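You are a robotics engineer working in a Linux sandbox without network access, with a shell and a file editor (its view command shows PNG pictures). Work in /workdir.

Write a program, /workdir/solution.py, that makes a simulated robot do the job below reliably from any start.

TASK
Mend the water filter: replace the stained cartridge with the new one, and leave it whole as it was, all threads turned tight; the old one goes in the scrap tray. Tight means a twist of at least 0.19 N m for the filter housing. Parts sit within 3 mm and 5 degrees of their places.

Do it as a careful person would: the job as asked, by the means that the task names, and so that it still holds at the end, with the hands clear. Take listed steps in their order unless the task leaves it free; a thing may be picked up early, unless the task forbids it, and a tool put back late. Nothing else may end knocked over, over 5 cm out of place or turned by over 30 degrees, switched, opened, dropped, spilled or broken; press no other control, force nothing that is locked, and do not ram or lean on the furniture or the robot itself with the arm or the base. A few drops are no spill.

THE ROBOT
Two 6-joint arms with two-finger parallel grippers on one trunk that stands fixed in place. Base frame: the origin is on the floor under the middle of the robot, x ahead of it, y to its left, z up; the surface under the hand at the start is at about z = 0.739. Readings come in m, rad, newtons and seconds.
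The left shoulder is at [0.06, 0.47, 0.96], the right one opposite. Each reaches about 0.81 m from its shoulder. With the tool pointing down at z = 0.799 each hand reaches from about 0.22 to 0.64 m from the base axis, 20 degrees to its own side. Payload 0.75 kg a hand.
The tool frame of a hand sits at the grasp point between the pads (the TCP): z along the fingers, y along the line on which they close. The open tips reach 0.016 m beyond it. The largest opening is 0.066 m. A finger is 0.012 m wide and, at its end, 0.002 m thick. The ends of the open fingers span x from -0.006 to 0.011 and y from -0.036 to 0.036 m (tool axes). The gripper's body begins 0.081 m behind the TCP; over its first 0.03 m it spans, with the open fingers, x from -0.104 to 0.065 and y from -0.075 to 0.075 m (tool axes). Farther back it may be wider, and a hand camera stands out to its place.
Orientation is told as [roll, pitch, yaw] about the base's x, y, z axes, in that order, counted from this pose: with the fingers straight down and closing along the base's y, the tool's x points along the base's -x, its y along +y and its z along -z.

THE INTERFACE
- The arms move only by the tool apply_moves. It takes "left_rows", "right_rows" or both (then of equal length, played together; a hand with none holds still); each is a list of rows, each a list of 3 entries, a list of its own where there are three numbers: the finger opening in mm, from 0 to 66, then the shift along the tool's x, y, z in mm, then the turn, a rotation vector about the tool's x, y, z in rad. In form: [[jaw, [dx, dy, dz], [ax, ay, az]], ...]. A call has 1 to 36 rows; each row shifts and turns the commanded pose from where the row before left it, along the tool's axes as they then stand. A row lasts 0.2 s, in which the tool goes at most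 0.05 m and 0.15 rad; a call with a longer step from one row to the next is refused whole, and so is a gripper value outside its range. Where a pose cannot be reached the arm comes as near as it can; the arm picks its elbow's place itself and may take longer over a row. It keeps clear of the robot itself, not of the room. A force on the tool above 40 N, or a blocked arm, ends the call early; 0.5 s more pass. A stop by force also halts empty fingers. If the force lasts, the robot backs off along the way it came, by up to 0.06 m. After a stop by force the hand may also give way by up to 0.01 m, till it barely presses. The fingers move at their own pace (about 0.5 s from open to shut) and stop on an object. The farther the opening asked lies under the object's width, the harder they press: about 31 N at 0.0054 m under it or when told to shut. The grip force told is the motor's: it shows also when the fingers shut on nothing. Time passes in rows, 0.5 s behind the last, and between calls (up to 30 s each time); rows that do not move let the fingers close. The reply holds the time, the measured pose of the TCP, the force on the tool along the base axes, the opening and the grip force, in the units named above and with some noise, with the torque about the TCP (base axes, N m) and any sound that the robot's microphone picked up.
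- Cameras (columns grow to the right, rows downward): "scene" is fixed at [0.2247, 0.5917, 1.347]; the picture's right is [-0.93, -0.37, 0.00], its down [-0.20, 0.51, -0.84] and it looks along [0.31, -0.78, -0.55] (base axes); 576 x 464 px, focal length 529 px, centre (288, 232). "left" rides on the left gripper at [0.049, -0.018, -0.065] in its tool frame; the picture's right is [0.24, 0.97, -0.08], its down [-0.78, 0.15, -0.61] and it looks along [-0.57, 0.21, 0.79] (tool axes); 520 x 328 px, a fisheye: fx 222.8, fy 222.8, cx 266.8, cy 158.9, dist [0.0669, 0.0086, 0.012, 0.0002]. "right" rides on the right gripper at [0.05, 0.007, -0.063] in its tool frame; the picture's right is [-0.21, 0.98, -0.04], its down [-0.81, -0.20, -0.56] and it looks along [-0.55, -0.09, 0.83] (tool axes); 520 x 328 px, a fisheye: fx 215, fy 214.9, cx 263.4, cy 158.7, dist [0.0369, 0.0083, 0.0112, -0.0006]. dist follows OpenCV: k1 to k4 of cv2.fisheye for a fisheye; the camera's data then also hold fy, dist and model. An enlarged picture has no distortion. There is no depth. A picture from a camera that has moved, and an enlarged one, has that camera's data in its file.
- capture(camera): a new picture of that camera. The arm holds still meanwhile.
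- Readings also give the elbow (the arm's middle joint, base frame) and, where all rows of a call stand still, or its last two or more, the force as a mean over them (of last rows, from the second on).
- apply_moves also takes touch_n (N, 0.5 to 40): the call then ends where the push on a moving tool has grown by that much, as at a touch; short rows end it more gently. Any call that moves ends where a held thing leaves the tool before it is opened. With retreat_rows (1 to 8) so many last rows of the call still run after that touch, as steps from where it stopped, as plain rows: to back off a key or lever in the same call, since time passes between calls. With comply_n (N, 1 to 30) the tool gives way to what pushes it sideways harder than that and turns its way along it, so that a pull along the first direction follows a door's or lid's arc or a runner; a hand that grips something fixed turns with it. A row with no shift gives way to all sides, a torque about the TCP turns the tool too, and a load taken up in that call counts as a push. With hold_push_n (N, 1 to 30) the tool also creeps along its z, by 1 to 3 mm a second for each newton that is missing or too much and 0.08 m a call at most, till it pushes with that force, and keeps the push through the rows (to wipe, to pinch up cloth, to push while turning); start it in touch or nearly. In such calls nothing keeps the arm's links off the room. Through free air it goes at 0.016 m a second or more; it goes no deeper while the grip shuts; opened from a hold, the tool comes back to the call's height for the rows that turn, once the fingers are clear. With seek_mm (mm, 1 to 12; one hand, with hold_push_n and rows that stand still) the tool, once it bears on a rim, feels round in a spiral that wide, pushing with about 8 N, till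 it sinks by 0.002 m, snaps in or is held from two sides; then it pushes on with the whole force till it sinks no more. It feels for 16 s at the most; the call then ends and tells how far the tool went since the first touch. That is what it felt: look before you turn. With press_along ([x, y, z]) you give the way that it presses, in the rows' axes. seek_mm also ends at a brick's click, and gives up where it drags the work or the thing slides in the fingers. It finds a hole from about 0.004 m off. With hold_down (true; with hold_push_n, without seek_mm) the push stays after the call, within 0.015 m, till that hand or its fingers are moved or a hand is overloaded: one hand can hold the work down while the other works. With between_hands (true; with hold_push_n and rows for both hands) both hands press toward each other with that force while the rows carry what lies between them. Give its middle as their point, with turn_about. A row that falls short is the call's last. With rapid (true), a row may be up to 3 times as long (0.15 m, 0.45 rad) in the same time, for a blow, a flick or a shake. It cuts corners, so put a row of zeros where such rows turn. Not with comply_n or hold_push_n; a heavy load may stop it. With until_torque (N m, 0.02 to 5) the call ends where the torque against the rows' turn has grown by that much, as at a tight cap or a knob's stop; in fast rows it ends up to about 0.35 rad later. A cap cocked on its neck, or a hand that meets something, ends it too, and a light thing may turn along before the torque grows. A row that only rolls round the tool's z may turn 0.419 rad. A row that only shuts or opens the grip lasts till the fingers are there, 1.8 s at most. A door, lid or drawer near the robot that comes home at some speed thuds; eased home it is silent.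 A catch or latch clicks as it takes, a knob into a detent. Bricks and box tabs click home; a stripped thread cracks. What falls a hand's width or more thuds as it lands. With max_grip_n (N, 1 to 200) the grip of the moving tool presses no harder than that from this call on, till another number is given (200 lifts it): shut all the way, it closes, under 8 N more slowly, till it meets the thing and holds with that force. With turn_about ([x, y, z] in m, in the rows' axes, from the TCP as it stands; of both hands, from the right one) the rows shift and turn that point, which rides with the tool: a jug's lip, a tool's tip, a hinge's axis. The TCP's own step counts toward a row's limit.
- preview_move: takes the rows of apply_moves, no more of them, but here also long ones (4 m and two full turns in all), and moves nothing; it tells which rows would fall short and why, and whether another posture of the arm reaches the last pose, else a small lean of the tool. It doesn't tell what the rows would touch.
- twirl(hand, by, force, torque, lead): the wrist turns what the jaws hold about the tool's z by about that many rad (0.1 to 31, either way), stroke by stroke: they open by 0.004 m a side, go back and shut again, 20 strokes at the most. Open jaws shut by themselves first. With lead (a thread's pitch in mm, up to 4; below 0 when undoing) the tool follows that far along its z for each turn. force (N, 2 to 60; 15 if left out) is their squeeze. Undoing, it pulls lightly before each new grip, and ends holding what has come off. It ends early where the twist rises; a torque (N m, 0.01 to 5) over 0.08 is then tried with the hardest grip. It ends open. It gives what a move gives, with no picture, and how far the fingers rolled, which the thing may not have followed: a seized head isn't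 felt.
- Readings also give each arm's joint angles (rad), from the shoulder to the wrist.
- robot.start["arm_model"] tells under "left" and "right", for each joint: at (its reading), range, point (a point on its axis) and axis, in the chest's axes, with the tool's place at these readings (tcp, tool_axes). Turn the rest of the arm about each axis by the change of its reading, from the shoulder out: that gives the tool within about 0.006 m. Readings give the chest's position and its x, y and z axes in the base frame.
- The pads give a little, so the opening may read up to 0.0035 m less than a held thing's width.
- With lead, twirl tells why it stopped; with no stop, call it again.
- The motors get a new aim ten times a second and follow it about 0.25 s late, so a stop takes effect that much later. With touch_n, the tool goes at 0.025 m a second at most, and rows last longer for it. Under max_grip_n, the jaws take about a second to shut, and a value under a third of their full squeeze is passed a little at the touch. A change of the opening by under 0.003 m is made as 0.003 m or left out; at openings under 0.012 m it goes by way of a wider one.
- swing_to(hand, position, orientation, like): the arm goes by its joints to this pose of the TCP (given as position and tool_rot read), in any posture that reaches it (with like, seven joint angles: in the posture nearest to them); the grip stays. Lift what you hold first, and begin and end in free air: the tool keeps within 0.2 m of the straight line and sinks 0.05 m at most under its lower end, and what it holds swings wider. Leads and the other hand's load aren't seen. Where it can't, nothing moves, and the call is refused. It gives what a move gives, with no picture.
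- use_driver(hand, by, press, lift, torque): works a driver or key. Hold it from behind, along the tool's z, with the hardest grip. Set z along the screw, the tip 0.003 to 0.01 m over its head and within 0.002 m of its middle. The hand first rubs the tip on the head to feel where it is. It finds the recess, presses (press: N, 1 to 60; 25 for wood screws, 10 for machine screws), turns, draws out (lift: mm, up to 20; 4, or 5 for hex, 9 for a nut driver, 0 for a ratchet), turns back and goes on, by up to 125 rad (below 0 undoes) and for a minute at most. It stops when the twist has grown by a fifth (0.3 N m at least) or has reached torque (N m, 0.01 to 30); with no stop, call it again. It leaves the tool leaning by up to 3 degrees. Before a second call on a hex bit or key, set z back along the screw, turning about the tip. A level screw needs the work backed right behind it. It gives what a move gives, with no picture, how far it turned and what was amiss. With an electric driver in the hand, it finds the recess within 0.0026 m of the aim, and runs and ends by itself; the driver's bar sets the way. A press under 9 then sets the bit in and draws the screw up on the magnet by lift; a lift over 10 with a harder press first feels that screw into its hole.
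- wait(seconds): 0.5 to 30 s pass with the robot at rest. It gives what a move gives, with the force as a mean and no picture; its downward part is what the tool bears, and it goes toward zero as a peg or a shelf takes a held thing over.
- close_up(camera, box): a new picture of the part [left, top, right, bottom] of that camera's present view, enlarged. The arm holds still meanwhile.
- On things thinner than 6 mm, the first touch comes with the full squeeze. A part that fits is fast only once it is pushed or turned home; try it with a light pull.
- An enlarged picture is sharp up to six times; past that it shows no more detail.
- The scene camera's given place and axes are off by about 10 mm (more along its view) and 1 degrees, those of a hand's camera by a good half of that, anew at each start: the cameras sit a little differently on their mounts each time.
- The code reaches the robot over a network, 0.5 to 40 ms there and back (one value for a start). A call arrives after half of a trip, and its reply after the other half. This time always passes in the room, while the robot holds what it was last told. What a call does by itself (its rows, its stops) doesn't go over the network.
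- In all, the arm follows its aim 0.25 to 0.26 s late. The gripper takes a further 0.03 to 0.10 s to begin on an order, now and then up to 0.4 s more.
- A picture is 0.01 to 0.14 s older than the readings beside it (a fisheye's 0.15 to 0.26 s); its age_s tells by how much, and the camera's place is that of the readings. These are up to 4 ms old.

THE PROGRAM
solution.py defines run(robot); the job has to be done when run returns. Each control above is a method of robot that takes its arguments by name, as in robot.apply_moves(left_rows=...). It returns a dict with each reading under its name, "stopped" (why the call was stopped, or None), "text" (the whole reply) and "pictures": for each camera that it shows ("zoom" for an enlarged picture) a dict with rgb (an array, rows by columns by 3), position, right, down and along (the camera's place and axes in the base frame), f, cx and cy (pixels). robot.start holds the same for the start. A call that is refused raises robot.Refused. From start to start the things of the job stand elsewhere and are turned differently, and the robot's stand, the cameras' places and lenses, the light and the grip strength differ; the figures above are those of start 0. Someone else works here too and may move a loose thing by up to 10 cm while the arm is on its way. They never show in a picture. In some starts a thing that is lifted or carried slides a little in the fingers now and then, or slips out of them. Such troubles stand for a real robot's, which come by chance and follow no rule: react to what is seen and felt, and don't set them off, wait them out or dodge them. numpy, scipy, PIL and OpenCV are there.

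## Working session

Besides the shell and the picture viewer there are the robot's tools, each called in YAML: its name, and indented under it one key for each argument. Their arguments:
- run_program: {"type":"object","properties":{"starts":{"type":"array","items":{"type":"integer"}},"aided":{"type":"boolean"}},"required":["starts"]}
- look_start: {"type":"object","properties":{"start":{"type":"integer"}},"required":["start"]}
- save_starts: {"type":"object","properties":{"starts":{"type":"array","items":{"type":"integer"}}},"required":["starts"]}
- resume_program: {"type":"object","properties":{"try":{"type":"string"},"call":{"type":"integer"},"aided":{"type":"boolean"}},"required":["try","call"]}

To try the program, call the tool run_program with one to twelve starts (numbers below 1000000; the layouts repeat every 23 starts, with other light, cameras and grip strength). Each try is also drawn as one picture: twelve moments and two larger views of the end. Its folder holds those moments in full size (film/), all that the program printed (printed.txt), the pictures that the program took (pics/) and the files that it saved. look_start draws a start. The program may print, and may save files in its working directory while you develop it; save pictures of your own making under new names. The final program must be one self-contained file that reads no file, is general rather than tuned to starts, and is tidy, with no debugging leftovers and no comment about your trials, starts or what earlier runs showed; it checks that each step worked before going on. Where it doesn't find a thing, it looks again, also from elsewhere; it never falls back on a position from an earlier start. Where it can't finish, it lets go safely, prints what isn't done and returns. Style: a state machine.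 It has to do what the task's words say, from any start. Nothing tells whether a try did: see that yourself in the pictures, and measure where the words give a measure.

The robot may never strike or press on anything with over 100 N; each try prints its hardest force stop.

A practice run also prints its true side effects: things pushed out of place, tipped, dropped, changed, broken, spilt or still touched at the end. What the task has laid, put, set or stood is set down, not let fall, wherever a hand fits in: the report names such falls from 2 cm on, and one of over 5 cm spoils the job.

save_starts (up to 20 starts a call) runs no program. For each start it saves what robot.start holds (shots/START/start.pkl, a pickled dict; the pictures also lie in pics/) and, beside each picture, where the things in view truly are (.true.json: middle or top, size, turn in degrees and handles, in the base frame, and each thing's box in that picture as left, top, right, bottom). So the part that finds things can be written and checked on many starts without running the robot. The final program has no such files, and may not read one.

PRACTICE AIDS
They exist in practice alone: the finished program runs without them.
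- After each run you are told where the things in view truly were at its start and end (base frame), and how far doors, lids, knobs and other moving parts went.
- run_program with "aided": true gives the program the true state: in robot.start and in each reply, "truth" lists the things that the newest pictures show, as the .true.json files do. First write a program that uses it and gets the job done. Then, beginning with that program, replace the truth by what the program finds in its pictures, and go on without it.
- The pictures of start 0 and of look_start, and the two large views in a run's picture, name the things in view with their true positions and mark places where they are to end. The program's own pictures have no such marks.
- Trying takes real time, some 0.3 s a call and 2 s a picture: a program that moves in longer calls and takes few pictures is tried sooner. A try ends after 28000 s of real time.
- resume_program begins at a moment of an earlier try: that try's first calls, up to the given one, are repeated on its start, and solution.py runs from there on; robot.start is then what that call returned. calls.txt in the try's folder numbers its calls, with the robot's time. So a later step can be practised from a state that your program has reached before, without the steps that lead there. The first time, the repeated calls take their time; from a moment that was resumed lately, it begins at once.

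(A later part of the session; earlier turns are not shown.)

run_program:
  starts: [12,13,14,15,16,17,18,19,20,21,22]

```text
start 12: the program ran to its end; ended at 1529 s after 1366 calls; force stops 2, the hardest at 40 N; side effects: wf base was pushed out of place; picture: runs/044_start12/film.png
truly, at the start (base frame, m): new cartridge middle [0.424, -0.122, 0.801], turned -37.0 degrees; filter housing middle [0.437, 0.039, 0.848], turned -97.0 degrees; stained cartridge middle [0.437, 0.039, 0.836], turned -97.0 degrees; scrap top [0.556, 0.314, 0.747], turned -95.0 degrees; water filter middle [0.454, 0.1, 0.845], turned -97.0 degrees; scrap tray middle [0.556, 0.314, 0.76], turned -95.0 degrees
truly, at the end (base frame, m): new cartridge middle [0.432, -0.015, 0.836], turned -45.0 degrees; filter housing middle [0.432, -0.015, 0.849], turned 11.0 degrees; stained cartridge middle [0.546, 0.312, 0.769], turned -6.0 degrees; scrap top [0.556, 0.314, 0.747], turned -95.0 degrees; caddy shelf middle [0.46, -0.454, 0.761], turned -101.0 degrees; scrap tray middle [0.556, 0.314, 0.76], turned -95.0 degrees; water filter middle [0.46, 0.042, 0.845], turned -108.0 degrees; sample bag middle [0.637, -0.415, 0.829]; top nut middle [0.417, 0.558, 0.752], turned -127.0 degrees
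unscrew: the housing is not seen where it was
fit_new: the right arm was stopped: stopped in row 5 (right hand): the arm was blocked; the commanded pose is now the measured one
fit_new: the right arm was stopped: stopped in row 2 (right hand): the arm was blocked; the commanded pose is now the measured one
fit_new: the right arm was stopped: stopped in row 5 (right hand): the arm was blocked; the commanded pose is now the measured one
fit_new: the right arm was stopped: stopped in row 4 (right hand): the arm was blocked; the commanded pose is now the measured one
tighten: the housing took only 0.08 N m
tighten: the housing took only 0.08 N m
recover: the right arm was stopped: stopped in row 7 (right hand): the force on the tool passed its limit at 40 N (the readings are from after the stop); the commanded pose is now the measured one
tighten: the housing took only 0.09 N m
tighten: the housing took only 0.10 N m
tighten: the housing took only 0.08 N m
tighten: the housing took only 0.07 N m
recover: the right arm was stopped: stopped in row 6 (right hand): the force on the tool passed its limit at 40 N (the readings are from after the stop); the commanded pose is now the measured one
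screw_on: the right arm was stopped: stopped in row 2 (right hand): the arm was blocked; the commanded pose is now the measured one
The housing is tightened with 0.37 N m.
The filter is mended and the stained cartridge is in the scrap tray.

start 13: the program ran to its end; ended at 567 s after 434 calls; force stops 0; side effects: none; picture: runs/044_start13/film.png
truly, at the start (base frame, m): new cartridge middle [0.431, -0.383, 0.794], turned 180.0 degrees; centring cap middle [0.439, -0.157, 0.881], turned -79.0 degrees; filter housing middle [0.439, -0.157, 0.838], turned -79.0 degrees; stained cartridge middle [0.439, -0.157, 0.826], turned -79.0 degrees; scrap top [0.533, 0.082, 0.747], turned -84.0 degrees; water filter middle [0.436, -0.1, 0.835], turned -79.0 degrees; scrap tray middle [0.533, 0.082, 0.761], turned -84.0 degrees; top nut middle [0.467, 0.324, 0.752], turned -58.0 degrees; sample bag middle [0.604, -0.681, 0.825]; caddy shelf middle [0.383, -0.708, 0.761], turned -148.0 degrees
truly, at the end (base frame, m): new cartridge middle [0.439, -0.157, 0.826], turned -154.0 degrees; centring cap middle [0.44, -0.158, 0.881], turned -80.0 degrees; filter housing middle [0.439, -0.157, 0.838], turned -168.0 degrees; stained cartridge middle [0.533, 0.081, 0.766], turned -18.0 degrees; scrap top [0.533, 0.082, 0.747], turned -84.0 degrees; water filter middle [0.436, -0.1, 0.835], turned -79.0 degrees; top nut middle [0.467, 0.324, 0.752], turned -58.0 degrees; thrust collar middle [0.479, 0.424, 0.748], turned -83.0 degrees; crank grip middle [0.589, 0.361, 0.762], turned -45.0 degrees; scrap tray middle [0.533, 0.082, 0.761], turned -84.0 degrees
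The housing is tightened with 0.37 N m.
The filter is mended and the stained cartridge is in the scrap tray.

start 14: the program ran to its end; ended at 599 s after 448 calls; force stops 0; side effects: none; picture: runs/044_start14/film.png
truly, at the start (base frame, m): new cartridge middle [0.437, -0.206, 0.794], turned -137.0 degrees; filter housing middle [0.444, -0.082, 0.841], turned -71.0 degrees; stained cartridge middle [0.444, -0.082, 0.828], turned -71.0 degrees; scrap top [0.55, 0.221, 0.743], turned -89.0 degrees; water filter middle [0.433, -0.021, 0.838], turned -71.0 degrees; scrap tray middle [0.55, 0.221, 0.756], turned -89.0 degrees; sample bag middle [0.637, -0.527, 0.821]; caddy shelf middle [0.407, -0.592, 0.758], turned -123.0 degrees
truly, at the end (base frame, m): new cartridge middle [0.444, -0.082, 0.828], turned -128.0 degrees; filter housing middle [0.444, -0.082, 0.841], turned 131.0 degrees; stained cartridge middle [0.54, 0.221, 0.764], turned 2.0 degrees; scrap top [0.55, 0.221, 0.743], turned -89.0 degrees; water filter middle [0.433, -0.022, 0.838], turned -71.0 degrees; scrap tray middle [0.55, 0.221, 0.756], turned -89.0 degrees; thrust collar middle [0.388, 0.542, 0.745], turned -131.0 degrees
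The housing is tightened with 0.37 N m.
The filter is mended and the stained cartridge is in the scrap tray.

start 15: the program ran to its end; ended at 673 s after 513 calls; force stops 0; side effects: none; picture: runs/044_start15/film.png
truly, at the start (base frame, m): new cartridge middle [0.453, -0.202, 0.804], turned -14.0 degrees; filter housing middle [0.473, -0.092, 0.851], turned -88.0 degrees; stained cartridge middle [0.473, -0.092, 0.838], turned -88.0 degrees; scrap top [0.545, 0.198, 0.753], turned -75.0 degrees; water filter middle [0.479, -0.031, 0.848], turned -88.0 degrees; sample bag middle [0.555, -0.519, 0.836]; leaflet middle [0.753, -0.154, 0.89], turned -87.0 degrees; scrap tray middle [0.545, 0.198, 0.767], turned -75.0 degrees
truly, at the end (base frame, m): new cartridge middle [0.474, -0.094, 0.838], turned -5.0 degrees; filter housing middle [0.474, -0.094, 0.851], turned -14.0 degrees; stained cartridge middle [0.541, 0.198, 0.773], turned 15.0 degrees; scrap top [0.545, 0.198, 0.753], turned -75.0 degrees; water filter middle [0.48, -0.032, 0.848], turned -88.0 degrees; scrap tray middle [0.545, 0.198, 0.767], turned -75.0 degrees; sample bag middle [0.555, -0.519, 0.836]; top nut middle [0.567, 0.444, 0.759], turned -113.0 degrees
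The housing is tightened with 0.37 N m.
The filter is mended and the stained cartridge is in the scrap tray.

start 16: the program ran to its end; ended at 516 s after 323 calls; force stops 0; side effects: wf housing on the floor; picture: runs/044_start16/film.png
truly, at the start (base frame, m): new cartridge middle [0.399, -0.185, 0.796], turned 73.0 degrees; filter housing middle [0.491, -0.088, 0.844], turned -82.0 degrees; stained cartridge middle [0.491, -0.088, 0.831], turned -82.0 degrees; scrap top [0.556, 0.204, 0.743], turned -85.0 degrees; water filter middle [0.491, -0.024, 0.841], turned -82.0 degrees; scrap tray middle [0.556, 0.204, 0.757], turned -85.0 degrees
truly, at the end (base frame, m): 
park: the right arm was stopped: stopped in row 20 (right hand): the held thing left the tool; the commanded pose is now the measured one
park: the right arm was stopped: stopped in row 18 (right hand): the held thing left the tool; the commanded pose is now the measured one
park: the right arm was stopped: stopped in row 16 (right hand): the held thing left the tool; the commanded pose is now the measured one
Not done: the filter is not closed tight over the new cartridge.
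Not done: the stained cartridge is not in the scrap tray.
The stained cartridge is on the filter.
The new cartridge is standing on the table.
The centring cap is fallen over.
The housing is not found or out of reach.

start 17: the program ran to its end; ended at 599 s after 457 calls; force stops 0; side effects: none; picture: runs/044_start17/film.png
truly, at the start (base frame, m): new cartridge middle [0.475, -0.279, 0.786], turned 143.0 degrees; filter housing middle [0.502, -0.115, 0.831], turned -79.0 degrees; stained cartridge middle [0.502, -0.115, 0.819], turned -79.0 degrees; scrap top [0.545, 0.166, 0.735], turned -104.0 degrees; water filter middle [0.498, -0.054, 0.828], turned -79.0 degrees; scrap tray middle [0.545, 0.166, 0.749], turned -104.0 degrees
truly, at the end (base frame, m): new cartridge middle [0.502, -0.115, 0.819], turned 157.0 degrees; filter housing middle [0.502, -0.115, 0.831], turned 69.0 degrees; stained cartridge middle [0.541, 0.159, 0.756], turned -14.0 degrees; scrap top [0.545, 0.166, 0.735], turned -104.0 degrees; top nut middle [0.489, 0.408, 0.741], turned -114.0 degrees; scrap tray middle [0.545, 0.166, 0.749], turned -104.0 degrees; water filter middle [0.498, -0.054, 0.828], turned -79.0 degrees; thrust collar middle [0.515, 0.465, 0.737], turned -99.0 degrees
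The housing is tightened with 0.36 N m.
The filter is mended and the stained cartridge is in the scrap tray.

start 18: the program ran to its end; ended at 634 s after 488 calls; force stops 1, the hardest at 41 N; side effects: none; picture: runs/044_start18/film.png
truly, at the start (base frame, m): new cartridge middle [0.525, -0.204, 0.784], turned -63.0 degrees; filter housing middle [0.423, -0.045, 0.827], turned -101.0 degrees; stained cartridge middle [0.423, -0.045, 0.816], turned -101.0 degrees; scrap top [0.486, 0.235, 0.738], turned -90.0 degrees; water filter middle [0.441, 0.009, 0.824], turned -101.0 degrees; scrap tray middle [0.486, 0.235, 0.752], turned -90.0 degrees; leaflet middle [0.716, 0.06, 0.866], turned -101.0 degrees
truly, at the end (base frame, m): new cartridge middle [0.422, -0.045, 0.816], turned -43.0 degrees; filter housing middle [0.422, -0.045, 0.827], turned 95.0 degrees; stained cartridge middle [0.476, 0.232, 0.757], turned 0.0 degrees; scrap top [0.486, 0.235, 0.738], turned -90.0 degrees; scrap tray middle [0.486, 0.235, 0.752], turned -90.0 degrees; water filter middle [0.44, 0.009, 0.824], turned -100.0 degrees
fit_cap: the right arm was stopped: stopped in row 9 (right hand): the force on the tool passed its limit at 41 N (the readings are from after the stop); the commanded pose is now the measured one
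The housing is tightened with 0.38 N m.
The filter is mended and the stained cartridge is in the scrap tray.

start 19: the program ran to its end; ended at 657 s after 492 calls; force stops 0; side effects: none; picture: runs/044_start19/film.png
truly, at the start (base frame, m): new cartridge middle [0.263, -0.251, 0.799], turned 154.0 degrees; filter housing middle [0.393, -0.081, 0.845], turned -82.0 degrees; stained cartridge middle [0.393, -0.081, 0.833], turned -82.0 degrees; scrap top [0.524, 0.176, 0.748], turned -96.0 degrees; water filter middle [0.393, -0.02, 0.842], turned -82.0 degrees; scrap tray middle [0.524, 0.176, 0.761], turned -96.0 degrees; leaflet middle [0.701, -0.021, 0.87], turned -91.0 degrees
truly, at the end (base frame, m): new cartridge middle [0.394, -0.081, 0.833], turned 156.0 degrees; filter housing middle [0.394, -0.081, 0.845], turned -98.0 degrees; stained cartridge middle [0.53, 0.168, 0.768], turned -5.0 degrees; scrap top [0.524, 0.176, 0.748], turned -96.0 degrees; water filter middle [0.393, -0.02, 0.842], turned -82.0 degrees; scrap tray middle [0.524, 0.176, 0.761], turned -96.0 degrees; top nut middle [0.492, 0.421, 0.754], turned -138.0 degrees; thrust collar middle [0.434, 0.48, 0.75], turned -82.0 degrees; crank grip middle [0.501, 0.497, 0.762], turned -131.0 degrees
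fit_cap: the centring cap is not seen where it was
The housing is tightened with 0.37 N m.
The filter is mended and the stained cartridge is in the scrap tray.

start 20: the program ran to its end; ended at 625 s after 475 calls; force stops 0; side effects: none; picture: runs/044_start20/film.png
truly, at the start (base frame, m): new cartridge middle [0.483, -0.271, 0.791], turned 133.0 degrees; centring cap middle [0.463, -0.091, 0.877], turned -85.0 degrees; filter housing middle [0.463, -0.091, 0.834], turned -85.0 degrees; stained cartridge middle [0.463, -0.091, 0.823], turned -85.0 degrees; scrap top [0.656, 0.144, 0.743], turned -99.0 degrees; water filter middle [0.466, -0.033, 0.831], turned -85.0 degrees
truly, at the end (base frame, m): new cartridge middle [0.464, -0.091, 0.823], turned 150.0 degrees; centring cap middle [0.465, -0.091, 0.877], turned -84.0 degrees; filter housing middle [0.464, -0.091, 0.834], turned 72.0 degrees; stained cartridge middle [0.658, 0.143, 0.762], turned -9.0 degrees; scrap top [0.645, 0.148, 0.743], turned -99.0 degrees; top nut middle [0.478, 0.441, 0.749], turned -85.0 degrees; water filter middle [0.467, -0.033, 0.831], turned -85.0 degrees; thrust collar middle [0.471, 0.518, 0.745], turned -51.0 degrees
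The housing is tightened with 0.37 N m.
The filter is mended and the stained cartridge is in the scrap tray.

start 21: the program ran to its end; ended at 607 s after 459 calls; force stops 0; side effects: none; picture: runs/044_start21/film.png
truly, at the start (base frame, m): new cartridge middle [0.48, -0.218, 0.803], turned 75.0 degrees; filter housing middle [0.48, -0.077, 0.852], turned -85.0 degrees; stained cartridge middle [0.48, -0.077, 0.839], turned -85.0 degrees; scrap top [0.574, 0.235, 0.749], turned -102.0 degrees; water filter middle [0.483, -0.012, 0.849], turned -85.0 degrees; scrap tray middle [0.574, 0.235, 0.763], turned -102.0 degrees
truly, at the end (base frame, m): new cartridge middle [0.475, -0.081, 0.839], turned 88.0 degrees; filter housing middle [0.475, -0.081, 0.852], turned 85.0 degrees; stained cartridge middle [0.579, 0.234, 0.77], turned -12.0 degrees; scrap top [0.574, 0.235, 0.749], turned -102.0 degrees; water filter middle [0.481, -0.016, 0.849], turned -88.0 degrees; scrap tray middle [0.574, 0.235, 0.763], turned -102.0 degrees
The housing is tightened with 0.36 N m.
The filter is mended and the stained cartridge is in the scrap tray.

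start 22: the program ran to its end; ended at 598 s after 453 calls; force stops 0; side effects: none; picture: runs/044_start22/film.png
truly, at the start (base frame, m): new cartridge middle [0.422, -0.23, 0.8], turned 57.0 degrees; filter housing middle [0.417, -0.072, 0.846], turned -70.0 degrees; stained cartridge middle [0.417, -0.072, 0.834], turned -70.0 degrees; scrap top [0.442, 0.202, 0.748], turned -66.0 degrees; water filter middle [0.403, -0.011, 0.843], turned -70.0 degrees; scrap tray middle [0.442, 0.202, 0.762], turned -66.0 degrees; leaflet middle [0.706, -0.148, 0.887], turned -98.0 degrees
truly, at the end (base frame, m): new cartridge middle [0.417, -0.072, 0.834], turned 72.0 degrees; filter housing middle [0.417, -0.072, 0.846], turned -107.0 degrees; stained cartridge middle [0.447, 0.205, 0.769], turned 48.0 degrees; scrap top [0.442, 0.202, 0.748], turned -66.0 degrees; scrap tray middle [0.442, 0.202, 0.762], turned -66.0 degrees; water filter middle [0.403, -0.011, 0.843], turned -70.0 degrees; top nut middle [0.428, 0.506, 0.754], turned -92.0 degrees
The housing is tightened with 0.37 N m.
The filter is mended and the stained cartridge is in the scrap tray.
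```

View /workdir/runs/044_start12/film.png

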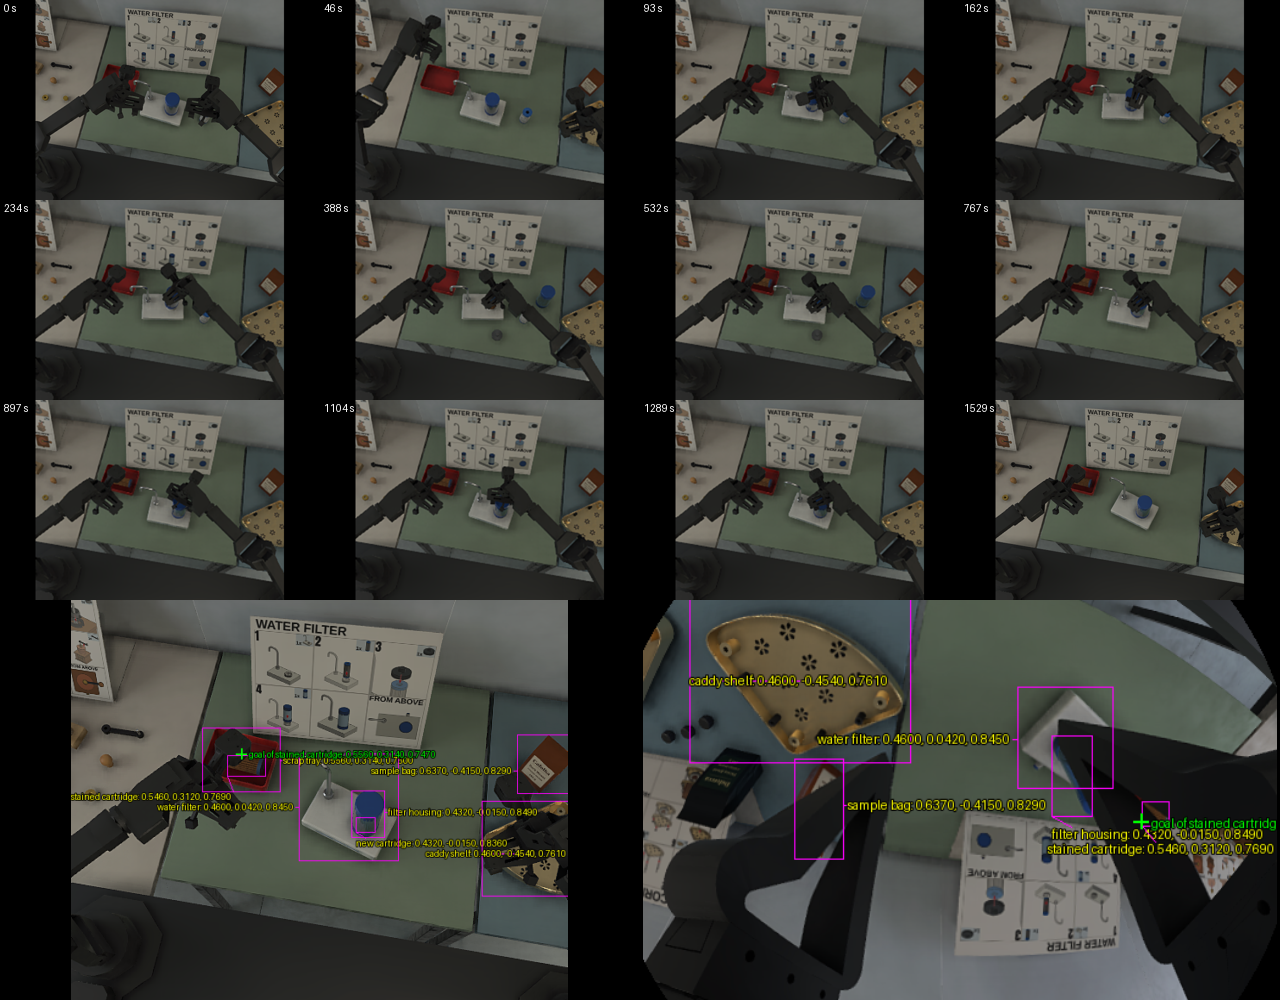

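```bash
cd /workdir && ls runs/044_start12 runs/044_start12/film; ls runs/044_start12/pics | wc -l; cat runs/044_start12/pics/020_*.json | head -c 700; cat calls.py
```

```text
runs/044_start12:
calls.txt
film
film.png
pics
printed.txt
solution.py

runs/044_start12/film:
00_0s.png
01_46s.png
02_93s.png
03_162s.png
04_234s.png
05_388s.png
06_532s.png
07_767s.png
08_897s.png
09_1104s.png
10_1289s.png
11_1529s.png
416
from off import *
import sys
F=Fake(sys.argv[1]); side=sys.argv[4] if len(sys.argv)>4 else 'right'
for i in range(int(sys.argv[2]),int(sys.argv[3])+1):
    n,k,o=F.log[i]
    if side+'_position' in o: print(i,n[:5],len(k.get(side+'_rows',[])),o['t'],np.array(o[side+'_position'])*1000,np.array(o[side+'_tool_rot'])/DEG,np.array(o[side+'_joint angles'])[JOINTS],o[side+'_force'],o[side+'_torque'],o[side+'_opening'],o[side+'_grip_force'])cat: 'runs/044_start12/pics/020_*.json': No such file or directory
```

```bash
cd /workdir && ls && wc -l src/*.py && cat build.sh && cat devsol.py | head -50
```

```text
__pycache__
after.sh
build.sh
calls.py
caps.pkl
core.py
core_old.py
dev.py
devrun.py
devsol.py
ed.py
ef.py
exp.py
final.py
fitbase.py
fitfinger.py
geo.py
inject.py
injsol.py
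kin.py
kin2.py
maps.pkl
mkres.sh
mont.py
movsol.py
off.py
ov.py
pics
rep.py
replay.py
runs
sfm.py
shots
solution.py
src
src_old
src_v21
src_v25
src_v35
src_v38
src_v43
st_10.pkl
start0
summ.py
t1.py
t10.py
t11.py
t12.py
t13.py
t2.py
t3.py
t4.py
t5.py
t6.py
t7.py
t8.py
t9.py
tab.py
    93 src/a_geom.py
    83 src/b_shapes.py
   316 src/c_vision.py
   278 src/d_arm.py
    39 src/e_calib.py
   483 src/f_cell.py
   339 src/g_hands.py
   393 src/h_job.py
  2024 total
#!/bin/bash
cd /workdir; cat src/[a-z]_*.py > core.py
cat >> core.py <<'F'


def dbg(*a, **k): pass
dbg_fit = dbg_truth = dbg_img = dbg
F
cat src/[a-z]_*.py | grep -v '#D$' > final.py
import sys; sys.path.insert(0,'/workdir')
import devrun
def run(robot): devrun.go(robot)
```

```bash
cd /workdir && cat src/a_geom.py src/d_arm.py
```

```text
"""Mends the water filter.

The right hand unscrews the housing and stands it and the centring cap on the table. It passes
the stained cartridge to the left hand, which lays it in the scrap tray. It then fits the new
cartridge, the cap and the housing, and turns the housing tight. All is found, and each step
checked, by fitting the parts' outlines in the hand cameras' pictures. `Job` is the state machine.
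"""

import itertools
import operator
from collections import namedtuple

import cv2
import numpy as np
from scipy.ndimage import map_coordinates
from scipy.optimize import least_squares
from scipy.spatial.transform import Rotation

# ---------------------------------------------------------------- geometry
# Lengths are in mm and angles in rad. A pose is a 4 x 4 matrix.

DEG = np.pi / 180
UP = np.array([0.0, 0.0, 1.0])
FINGERS_DOWN = np.diag([-1.0, 1.0, -1.0])
norm = np.linalg.norm
inv = np.linalg.inv
first = operator.itemgetter(0)


def rot(vector):
    return cv2.Rodrigues(np.asarray(vector, float))[0]


def rotvec(matrix):
    return Rotation.from_matrix(matrix).as_rotvec()


def pose(place=(0, 0, 0), axes=None):
    result = np.eye(4)
    result[:3, 3] = place
    if axes is not None:
        result[:3, :3] = axes
    return result


def carry(frame, points):
    return np.asarray(points, float) @ frame[:3, :3].T + frame[:3, 3]


def raised(frame, height):
    return pose(UP * height) @ frame


def unit(vector):
    return np.asarray(vector, float) / max(norm(vector), 1e-9)


def angle_between(a, b):
    return np.arctan2(norm(np.cross(a, b)), np.dot(a, b))


def swing(a, b):
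    """The shortest rotation that takes direction a to direction b."""
    return rot(unit(np.cross(a, b)) * angle_between(a, b))


def about(point, axes):
    """The rotation `axes` about `point`, as a pose."""
    return pose(point - axes @ point, axes)


def wrap(angle):
    return (angle + np.pi) % (2 * np.pi) - np.pi


def heading(angle):
    return np.array([np.cos(angle), np.sin(angle), 0.0])


def bearing(vector):
    return np.arctan2(vector[1], vector[0])


def pointing(yaw=0.0, lean=0.0):
    """Tool axes with the fingers down, then leaning out by `lean` towards `yaw`."""
    return rot(UP * yaw) @ rot([0, -lean, 0]) @ FINGERS_DOWN


def between(a, b, part):
    turn = rotvec(b[:3, :3] @ a[:3, :3].T)
    return pose(a[:3, 3] + part * (b[:3, 3] - a[:3, 3]), rot(part * turn) @ a[:3, :3])


# -------------------------------------------------------------------- arms

JOINTS = [0, 1, 3, 4, 5, 6]
PITCHING = np.array([0, 1, 1, 0, 1, 0])
OPEN, TIP, WRIST, REACH = 66.0, 16.0, 200.0, 595.0
TRUNK_FRONT, TRUNK_TOP = 200.0, 870.0
HAND_BOXES = np.array([[(-8, -36, -5), (12, 36, 16)], [(-20, -55, -45), (20, 55, -5)],
                       [(-30, -75, -81), (30, 75, -45)], [(30, -30, -81), (65, 30, -52)],
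                       [(-45, -75, -220), (65, 75, -81)], [(-104, -35, -150), (-45, 35, -81)]], float)
DEAD_BAND = np.array([0.28, 1.5, 0.85, 0.33, 0.5, 0.2]) * DEG
WIDE_BOX, NEAR_BOX = [80, 20, 460, 220], [125, 0, 425, 230]
LONG_BOX, FINGER_BOX = [110, 0, 430, 290], [130, 30, 390, 290]
REST = {"left": pose((320, 260, 1070), pointing(-0.5, 0.2)), "right": pose((320, -250, 1070), pointing(0.5, 0.1))}


class Trouble(Exception):
    """A step did not work."""


class Link:
    """Passes calls on to the robot and keeps the newest readings."""

    def __init__(self, robot):
        self.robot = robot
        self.readings = dict(robot.start)

    def call(self, name, **arguments):
        try:
            reply = getattr(self.robot, name)(**arguments)
        except self.robot.Refused as refusal:
            raise Trouble(f"{name} was refused: {refusal}") from refusal
        self.readings.update(reply)
        return reply


class Arm:
    """One arm.

    `slack` is how far its joints truly stand from their readings, `lead` how far their aims
    run ahead to take up friction, and `stand` where its own frame lies in the common one.
    """

    def __init__(self, link, side):
        self.link, self.side = link, side
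        model = link.readings["arm_model"][side]
        chest = pose(1000 * np.array(link.readings["chest position"]),
                     rot(rotvec(np.array(link.readings["chest axes"]).T)))
        self.home = chest @ pose(1000 * np.array(model["tcp"]), rot(rotvec(np.array(model["tool_axes"]).T)))
        axes = np.array([chest[:3, :3] @ unit(model["axis"][k]) for k in JOINTS])
        self.senses = np.r_[np.ones(5), np.sign(axes[5] @ self.home[:3, 2])]  # the roll counts about the tool's z
        self.axes = self.senses[:, None] * axes
        self.pivots = carry(chest, 1000 * np.array(model["point"])[JOINTS])
        self.zero = self.senses * np.array(model["at"])[JOINTS]
        self.limits = np.sort(self.senses * np.array(model["range"])[JOINTS].T, 0)
        self.lens = link.readings["pictures"][side]
        self.stand = np.eye(4)
        self.slack = np.zeros(6)
        self.lead = np.zeros(6)
        self.mount = None
        self.jaw = OPEN

    @property
    def shoulder(self):
        return carry(self.stand, self.pivots[1])

    def read(self, name):
        return np.array(self.link.readings[f"{self.side}_{name}"], float)

    def opening(self):
        return 1000 * float(self.read("opening"))

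    def forward(self, joints):
        """The tool's pose at these joint angles, and how it changes with each of them."""
        frame, pivots, axes = self.stand, [], []
        for pivot, axis, angle in zip(self.pivots, self.axes, joints - self.zero):
            pivots.append(carry(frame, pivot))
            axes.append(frame[:3, :3] @ axis)
            frame = frame @ about(pivot, rot(axis * angle))
        frame = frame @ self.home
        return frame, np.c_[np.cross(axes, frame[:3, 3] - pivots), 200 * np.array(axes)].T

    def solve(self, goal, joints):
        """The joint angles near `joints` that bring the tool to `goal`, or next to it."""
        for _ in range(40):
            frame, slopes = self.forward(joints)
            miss = np.r_[goal[:3, 3] - frame[:3, 3], 200 * rotvec(goal[:3, :3] @ frame[:3, :3].T)]
            if norm(miss) < 0.01:
                break
            step = np.linalg.solve(slopes.T @ slopes + (10 + 300 * norm(miss)) * np.eye(6), slopes.T @ miss)
            joints = joints + step
            joints[2] = abs(joints[2])
        return joints

    def joints(self):
        axes = Rotation.from_euler("xyz", self.read("tool_rot")).as_matrix() @ FINGERS_DOWN
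        return self.solve(self.stand @ pose(1000 * self.read("position"), axes),
                          self.senses * self.read("joint angles")[JOINTS])

    def pose(self):
        return self.forward(self.joints() + self.slack)[0]

    def upright(self, place, roll=0.0):
        """The tool at `place`, pointing down, with the wrist's roll reading about `roll`."""
        return pose(place, pointing(bearing(place - self.shoulder) - roll - self.slack[5]))

    def stretch(self, goal):
        return norm(carry(goal, -UP * WRIST) - self.shoulder)

    def strain(self, goal):
        """A small cost for poses with the arm folded or stretched, or the wrist rolled far."""
        roll = wrap(bearing(-goal[:3, 1]) + np.pi / 2 - bearing(carry(goal, -UP * WRIST) - self.shoulder))
        return abs(self.stretch(goal) - 440) / 25 + abs(roll)

    def leaning(self, goal, pivot=None):
        """The goal, leaned out about `pivot` as far as it takes to come within reach."""
        pivot = goal[:3, 3] if pivot is None else pivot
        axis = unit(np.cross(pivot - self.shoulder, UP))
        leaned = (about(pivot, rot(axis * angle)) @ goal for angle in np.arange(0, 70, 0.25) * DEG)
        return next((frame for frame in leaned if self.stretch(frame) < REACH), goal)

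    def eased(self, goal):
        """The goal, with the tool leaned out or turned downwards as far as it takes to get there."""
        down, joints = pose(goal[:3, 3], swing(goal[:3, 2], -UP) @ goal[:3, :3]), self.joints()
        for part in np.linspace(0, 1, 11):
            frame = self.leaning(between(goal, down, part))
            if self.is_easy(frame, joints):
                return frame
        return self.leaning(goal)

    def facing(self, target, distance, lean=0.0, aside=0.0):
        """A pose from which the camera sees `target` clear of the fingers."""
        axes = pointing(bearing(target - self.shoulder) + aside, lean)
        eye = np.array([50.0, 0, -64]) if self.mount is None else self.mount[:3, 3] * (1, 0, 1)
        sight = rot([0, 22.5 * DEG, 0]) @ (UP * TIP - eye)
        return self.leaning(pose(target - axes @ (eye + sight * (distance - eye[2]) / sight[2]), axes), target)

    def posture(self, goal, joints):
        """The readings at the goal on the way from `joints`, and how far the tool rolls; or None."""
        axes = self.forward(joints + self.slack)[0][:3, :3]
        unrolled = pose(goal[:3, 3], swing(axes[:, 2], goal[:3, 2]) @ axes)
        end = self.solve(unrolled, joints + self.slack) - self.slack
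        roll = wrap(end[5] + bearing((inv(unrolled) @ goal)[:3, 0])) - end[5]
        end[5] += roll
        short = norm(self.forward(end + self.slack)[0][:3, 3] - goal[:3, 3])
        return (end, roll) if short < 2 and (np.clip(end, *self.limits) == end).all() else None

    def is_easy(self, goal, joints):
        """Whether the tool gets to the goal with its wrist well bent and no joint near its end."""
        found = self.stretch(goal) < REACH and self.posture(goal, joints)
        return bool(found) and found[0][4] > 0.35 and abs(found[0] - self.limits)[:, :5].min() > 0.1

    def reaches(self, goal):
        """Whether the hand gets to the goal from above with ease, and is clear of the trunk there."""
        if not all(self.is_easy(frame, self.joints()) for frame in (goal, raised(goal, 70))):
            return False
        hand = carry(goal, [point for box in HAND_BOXES for point in itertools.product(*np.linspace(*box, 5).T)])
        return not ((hand[:, 0] < TRUNK_FRONT) & (hand[:, 2] < TRUNK_TOP)).any()

    def route(self, goals, pace=25.0):
        """Joint readings along straight lines through the goals, a row apart."""
        route, here = [self.joints()], self.pose()
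        for goal in goals:
            found = self.posture(goal, route[-1])
            if not found:
                raise Trouble(f"the {self.side} arm cannot reach its goal")
            roll = UP * found[1]
            turn = np.hypot(found[1], angle_between(here[:3, 2], goal[:3, 2]))
            count = int(max(norm(goal[:3, 3] - here[:3, 3]), 250 * turn) / pace) + 1
            for part in np.arange(1, count + 1) / count:
                frame = between(here, goal @ pose(axes=rot(-roll)), part) @ pose(axes=rot(part * roll))
                route.append(self.solve(frame, route[-1] + self.slack) - self.slack)
            here = goal
        return route

    def follow(self, route, relax=False, **options):
        frames = [self.forward(route[0] + self.lead)[0]]
        for before, joints in zip(route, route[1:]):
            self.lead = np.clip(self.lead + 3 * (joints - before), -0.35 * DEAD_BAND, 0.35 * DEAD_BAND)
            frames.append(self.forward(joints + self.lead)[0])
        if relax:
            self.lead = self.lead * PITCHING
            frames.append(self.forward(route[-1] + self.lead)[0])
        steps = [inv(a) @ b for a, b in zip(frames, frames[1:])]
        return self.play([[self.jaw, step[:3, 3].tolist(), rotvec(step[:3, :3]).tolist()] for step in steps],
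                         **options)

    def play(self, rows, **options):
        """Runs the rows. Tells whether a stop that was asked for ended them; any other is a trouble."""
        for start in range(0, len(rows), 36):
            reply = self.link.call("apply_moves", **{f"{self.side}_rows": rows[start:start + 36]}, **options)
            if reply["stopped"]:
                if {"until_torque", "touch_n"} & set(options) and "left the tool" not in reply["stopped"]:
                    return True
                raise Trouble(f"the {self.side} arm was stopped: {reply['stopped']}")
        return False

    def move(self, *goals, pace=25.0, **options):
        return self.follow(self.route(goals, pace), **options)

    def draw_back(self, pace=6.0):
        goals = [self.leaning(self.pose() @ pose(-UP * back)) for back in (50, 42, 35, 28, 20)]
        self.move(*[goal for goal in goals if self.posture(goal, self.joints())][:1], pace=pace)

    def settle(self, goal):
        """Comes down to the goal with each joint running one way, so that its friction repeats."""
        route = self.route([self.leaning(raised(goal, 20))], 12.0)
        end = self.solve(goal, route[-1] + self.slack) - self.slack
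        way = np.where(PITCHING, np.sign(end - route[-1]), 1)
        back = route[-1] - way * np.array([0.7, 1.2, 0.6, 1.2, 1.0, 1.2]) * DEG
        route = [joints + (back - route[-1]) * k / (len(route) - 1) for k, joints in enumerate(route)]
        route += [back + (end - back) * part for part in (0, 0.3, 0.55, 0.7, 0.8, 0.87, 0.93, 0.97, 1, 1)]
        self.follow(route, relax=True)

    def press(self, goals, force=5.0):
        """Steps down through the goals until something bears the hand. Tells how far over its aim, else None."""
        aim, pushes = self.joints(), [self.read("force")[2]]
        for goal in goals:
            before, aim = aim, self.solve(goal, aim + self.slack) - self.slack
            self.follow([before, (before + aim) / 2, aim])
            dbg(f'{self.pose()[2,3]-goal[2,3]:.1f}/{self.read("force")[2]}', end=' ') #D
            lag = self.pose()[2, 3] - goal[2, 3]
            if self.read("force")[2] > np.median(pushes) + force or lag > 10:
                return lag
            pushes.append(self.read("force")[2])
        return None

    def roll(self, angle, pace=0.4, sink=0.0, **options):
        count = int(abs(angle) / pace) + 1
        return self.play([[self.jaw, [0, 0, sink / count], [0, 0, angle / count]]] * count, **options)

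    def stay(self, count=1, **options):
        return self.play([[self.jaw, [0, 0, 0], [0, 0, 0]]] * count, **options)

    def set_jaw(self, opening, **options):
        self.jaw = float(np.clip(opening, 0, OPEN))
        return self.stay(2, **options)

    def box_on(self, target, radius):
        """The part of the camera's picture that shows a ball around `target`."""
        sight, lens = carry(inv(self.pose() @ self.mount), target), self.lens
        middle = (lens["cx"], lens["cy"]) + lens["f"] * angle_between(sight, UP) * unit(sight[:2])
        half = np.clip(lens["f"] * radius / norm(sight), 45, 150)
        middle = np.clip(middle, half, np.array(np.shape(lens["rgb"])[1::-1]) - half)
        return np.r_[middle - half, middle + half].astype(int).tolist()

    def look(self, box=NEAR_BOX):
        self.link.call("wait", seconds=0.5)
        picture = self.link.call("close_up", camera=self.side, box=box)["pictures"]["zoom"]
        if self.mount is None:
            return View(picture)
        hand = self.pose()
        view = View(picture, hand @ self.mount)
        view.covers = [view.pixels(carry(hand, finger(self.opening(), side, 1.8))) for side in (1, -1)]
        return view

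    def find_camera(self, goals):
        """Finds where the camera sits on the hand, from the open fingers' outline at one of these poses."""
        found = []
        for goal in goals if self.mount is None else []:
            self.move(goal)
            view = self.look(FINGER_BOX)
            view.camera = inv(self.forward(self.joints())[0]) @ view.camera
            shape = [Piece("dark", finger(self.opening(), side), lambda c: c[:, 2] > 0) for side in (1, -1)]
            sight = unit(UP * TIP - view.camera[:3, 3])
            for depth in range(-16, 17, 4):
                start = view.slide(shape, pose(depth * sight), 12.0)
                fit = view.refine(shape, start, reaches=NEAR, shift=8.0, tilt=0.3 * DEG)
                if fit.good(0.55, 25):
                    found.append((fit.shares.mean(), inv(fit.pose) @ view.camera))
            if any(share > 0.93 for share, _ in found):
                break
        if found:
            self.mount = max(found, key=first)[1]
            dbg('camera', self.side, max(found, key=first)[0], self.mount[:3, 3]) #D
        if self.mount is None:
            raise Trouble(f"the {self.side} camera does not see its fingers")
```

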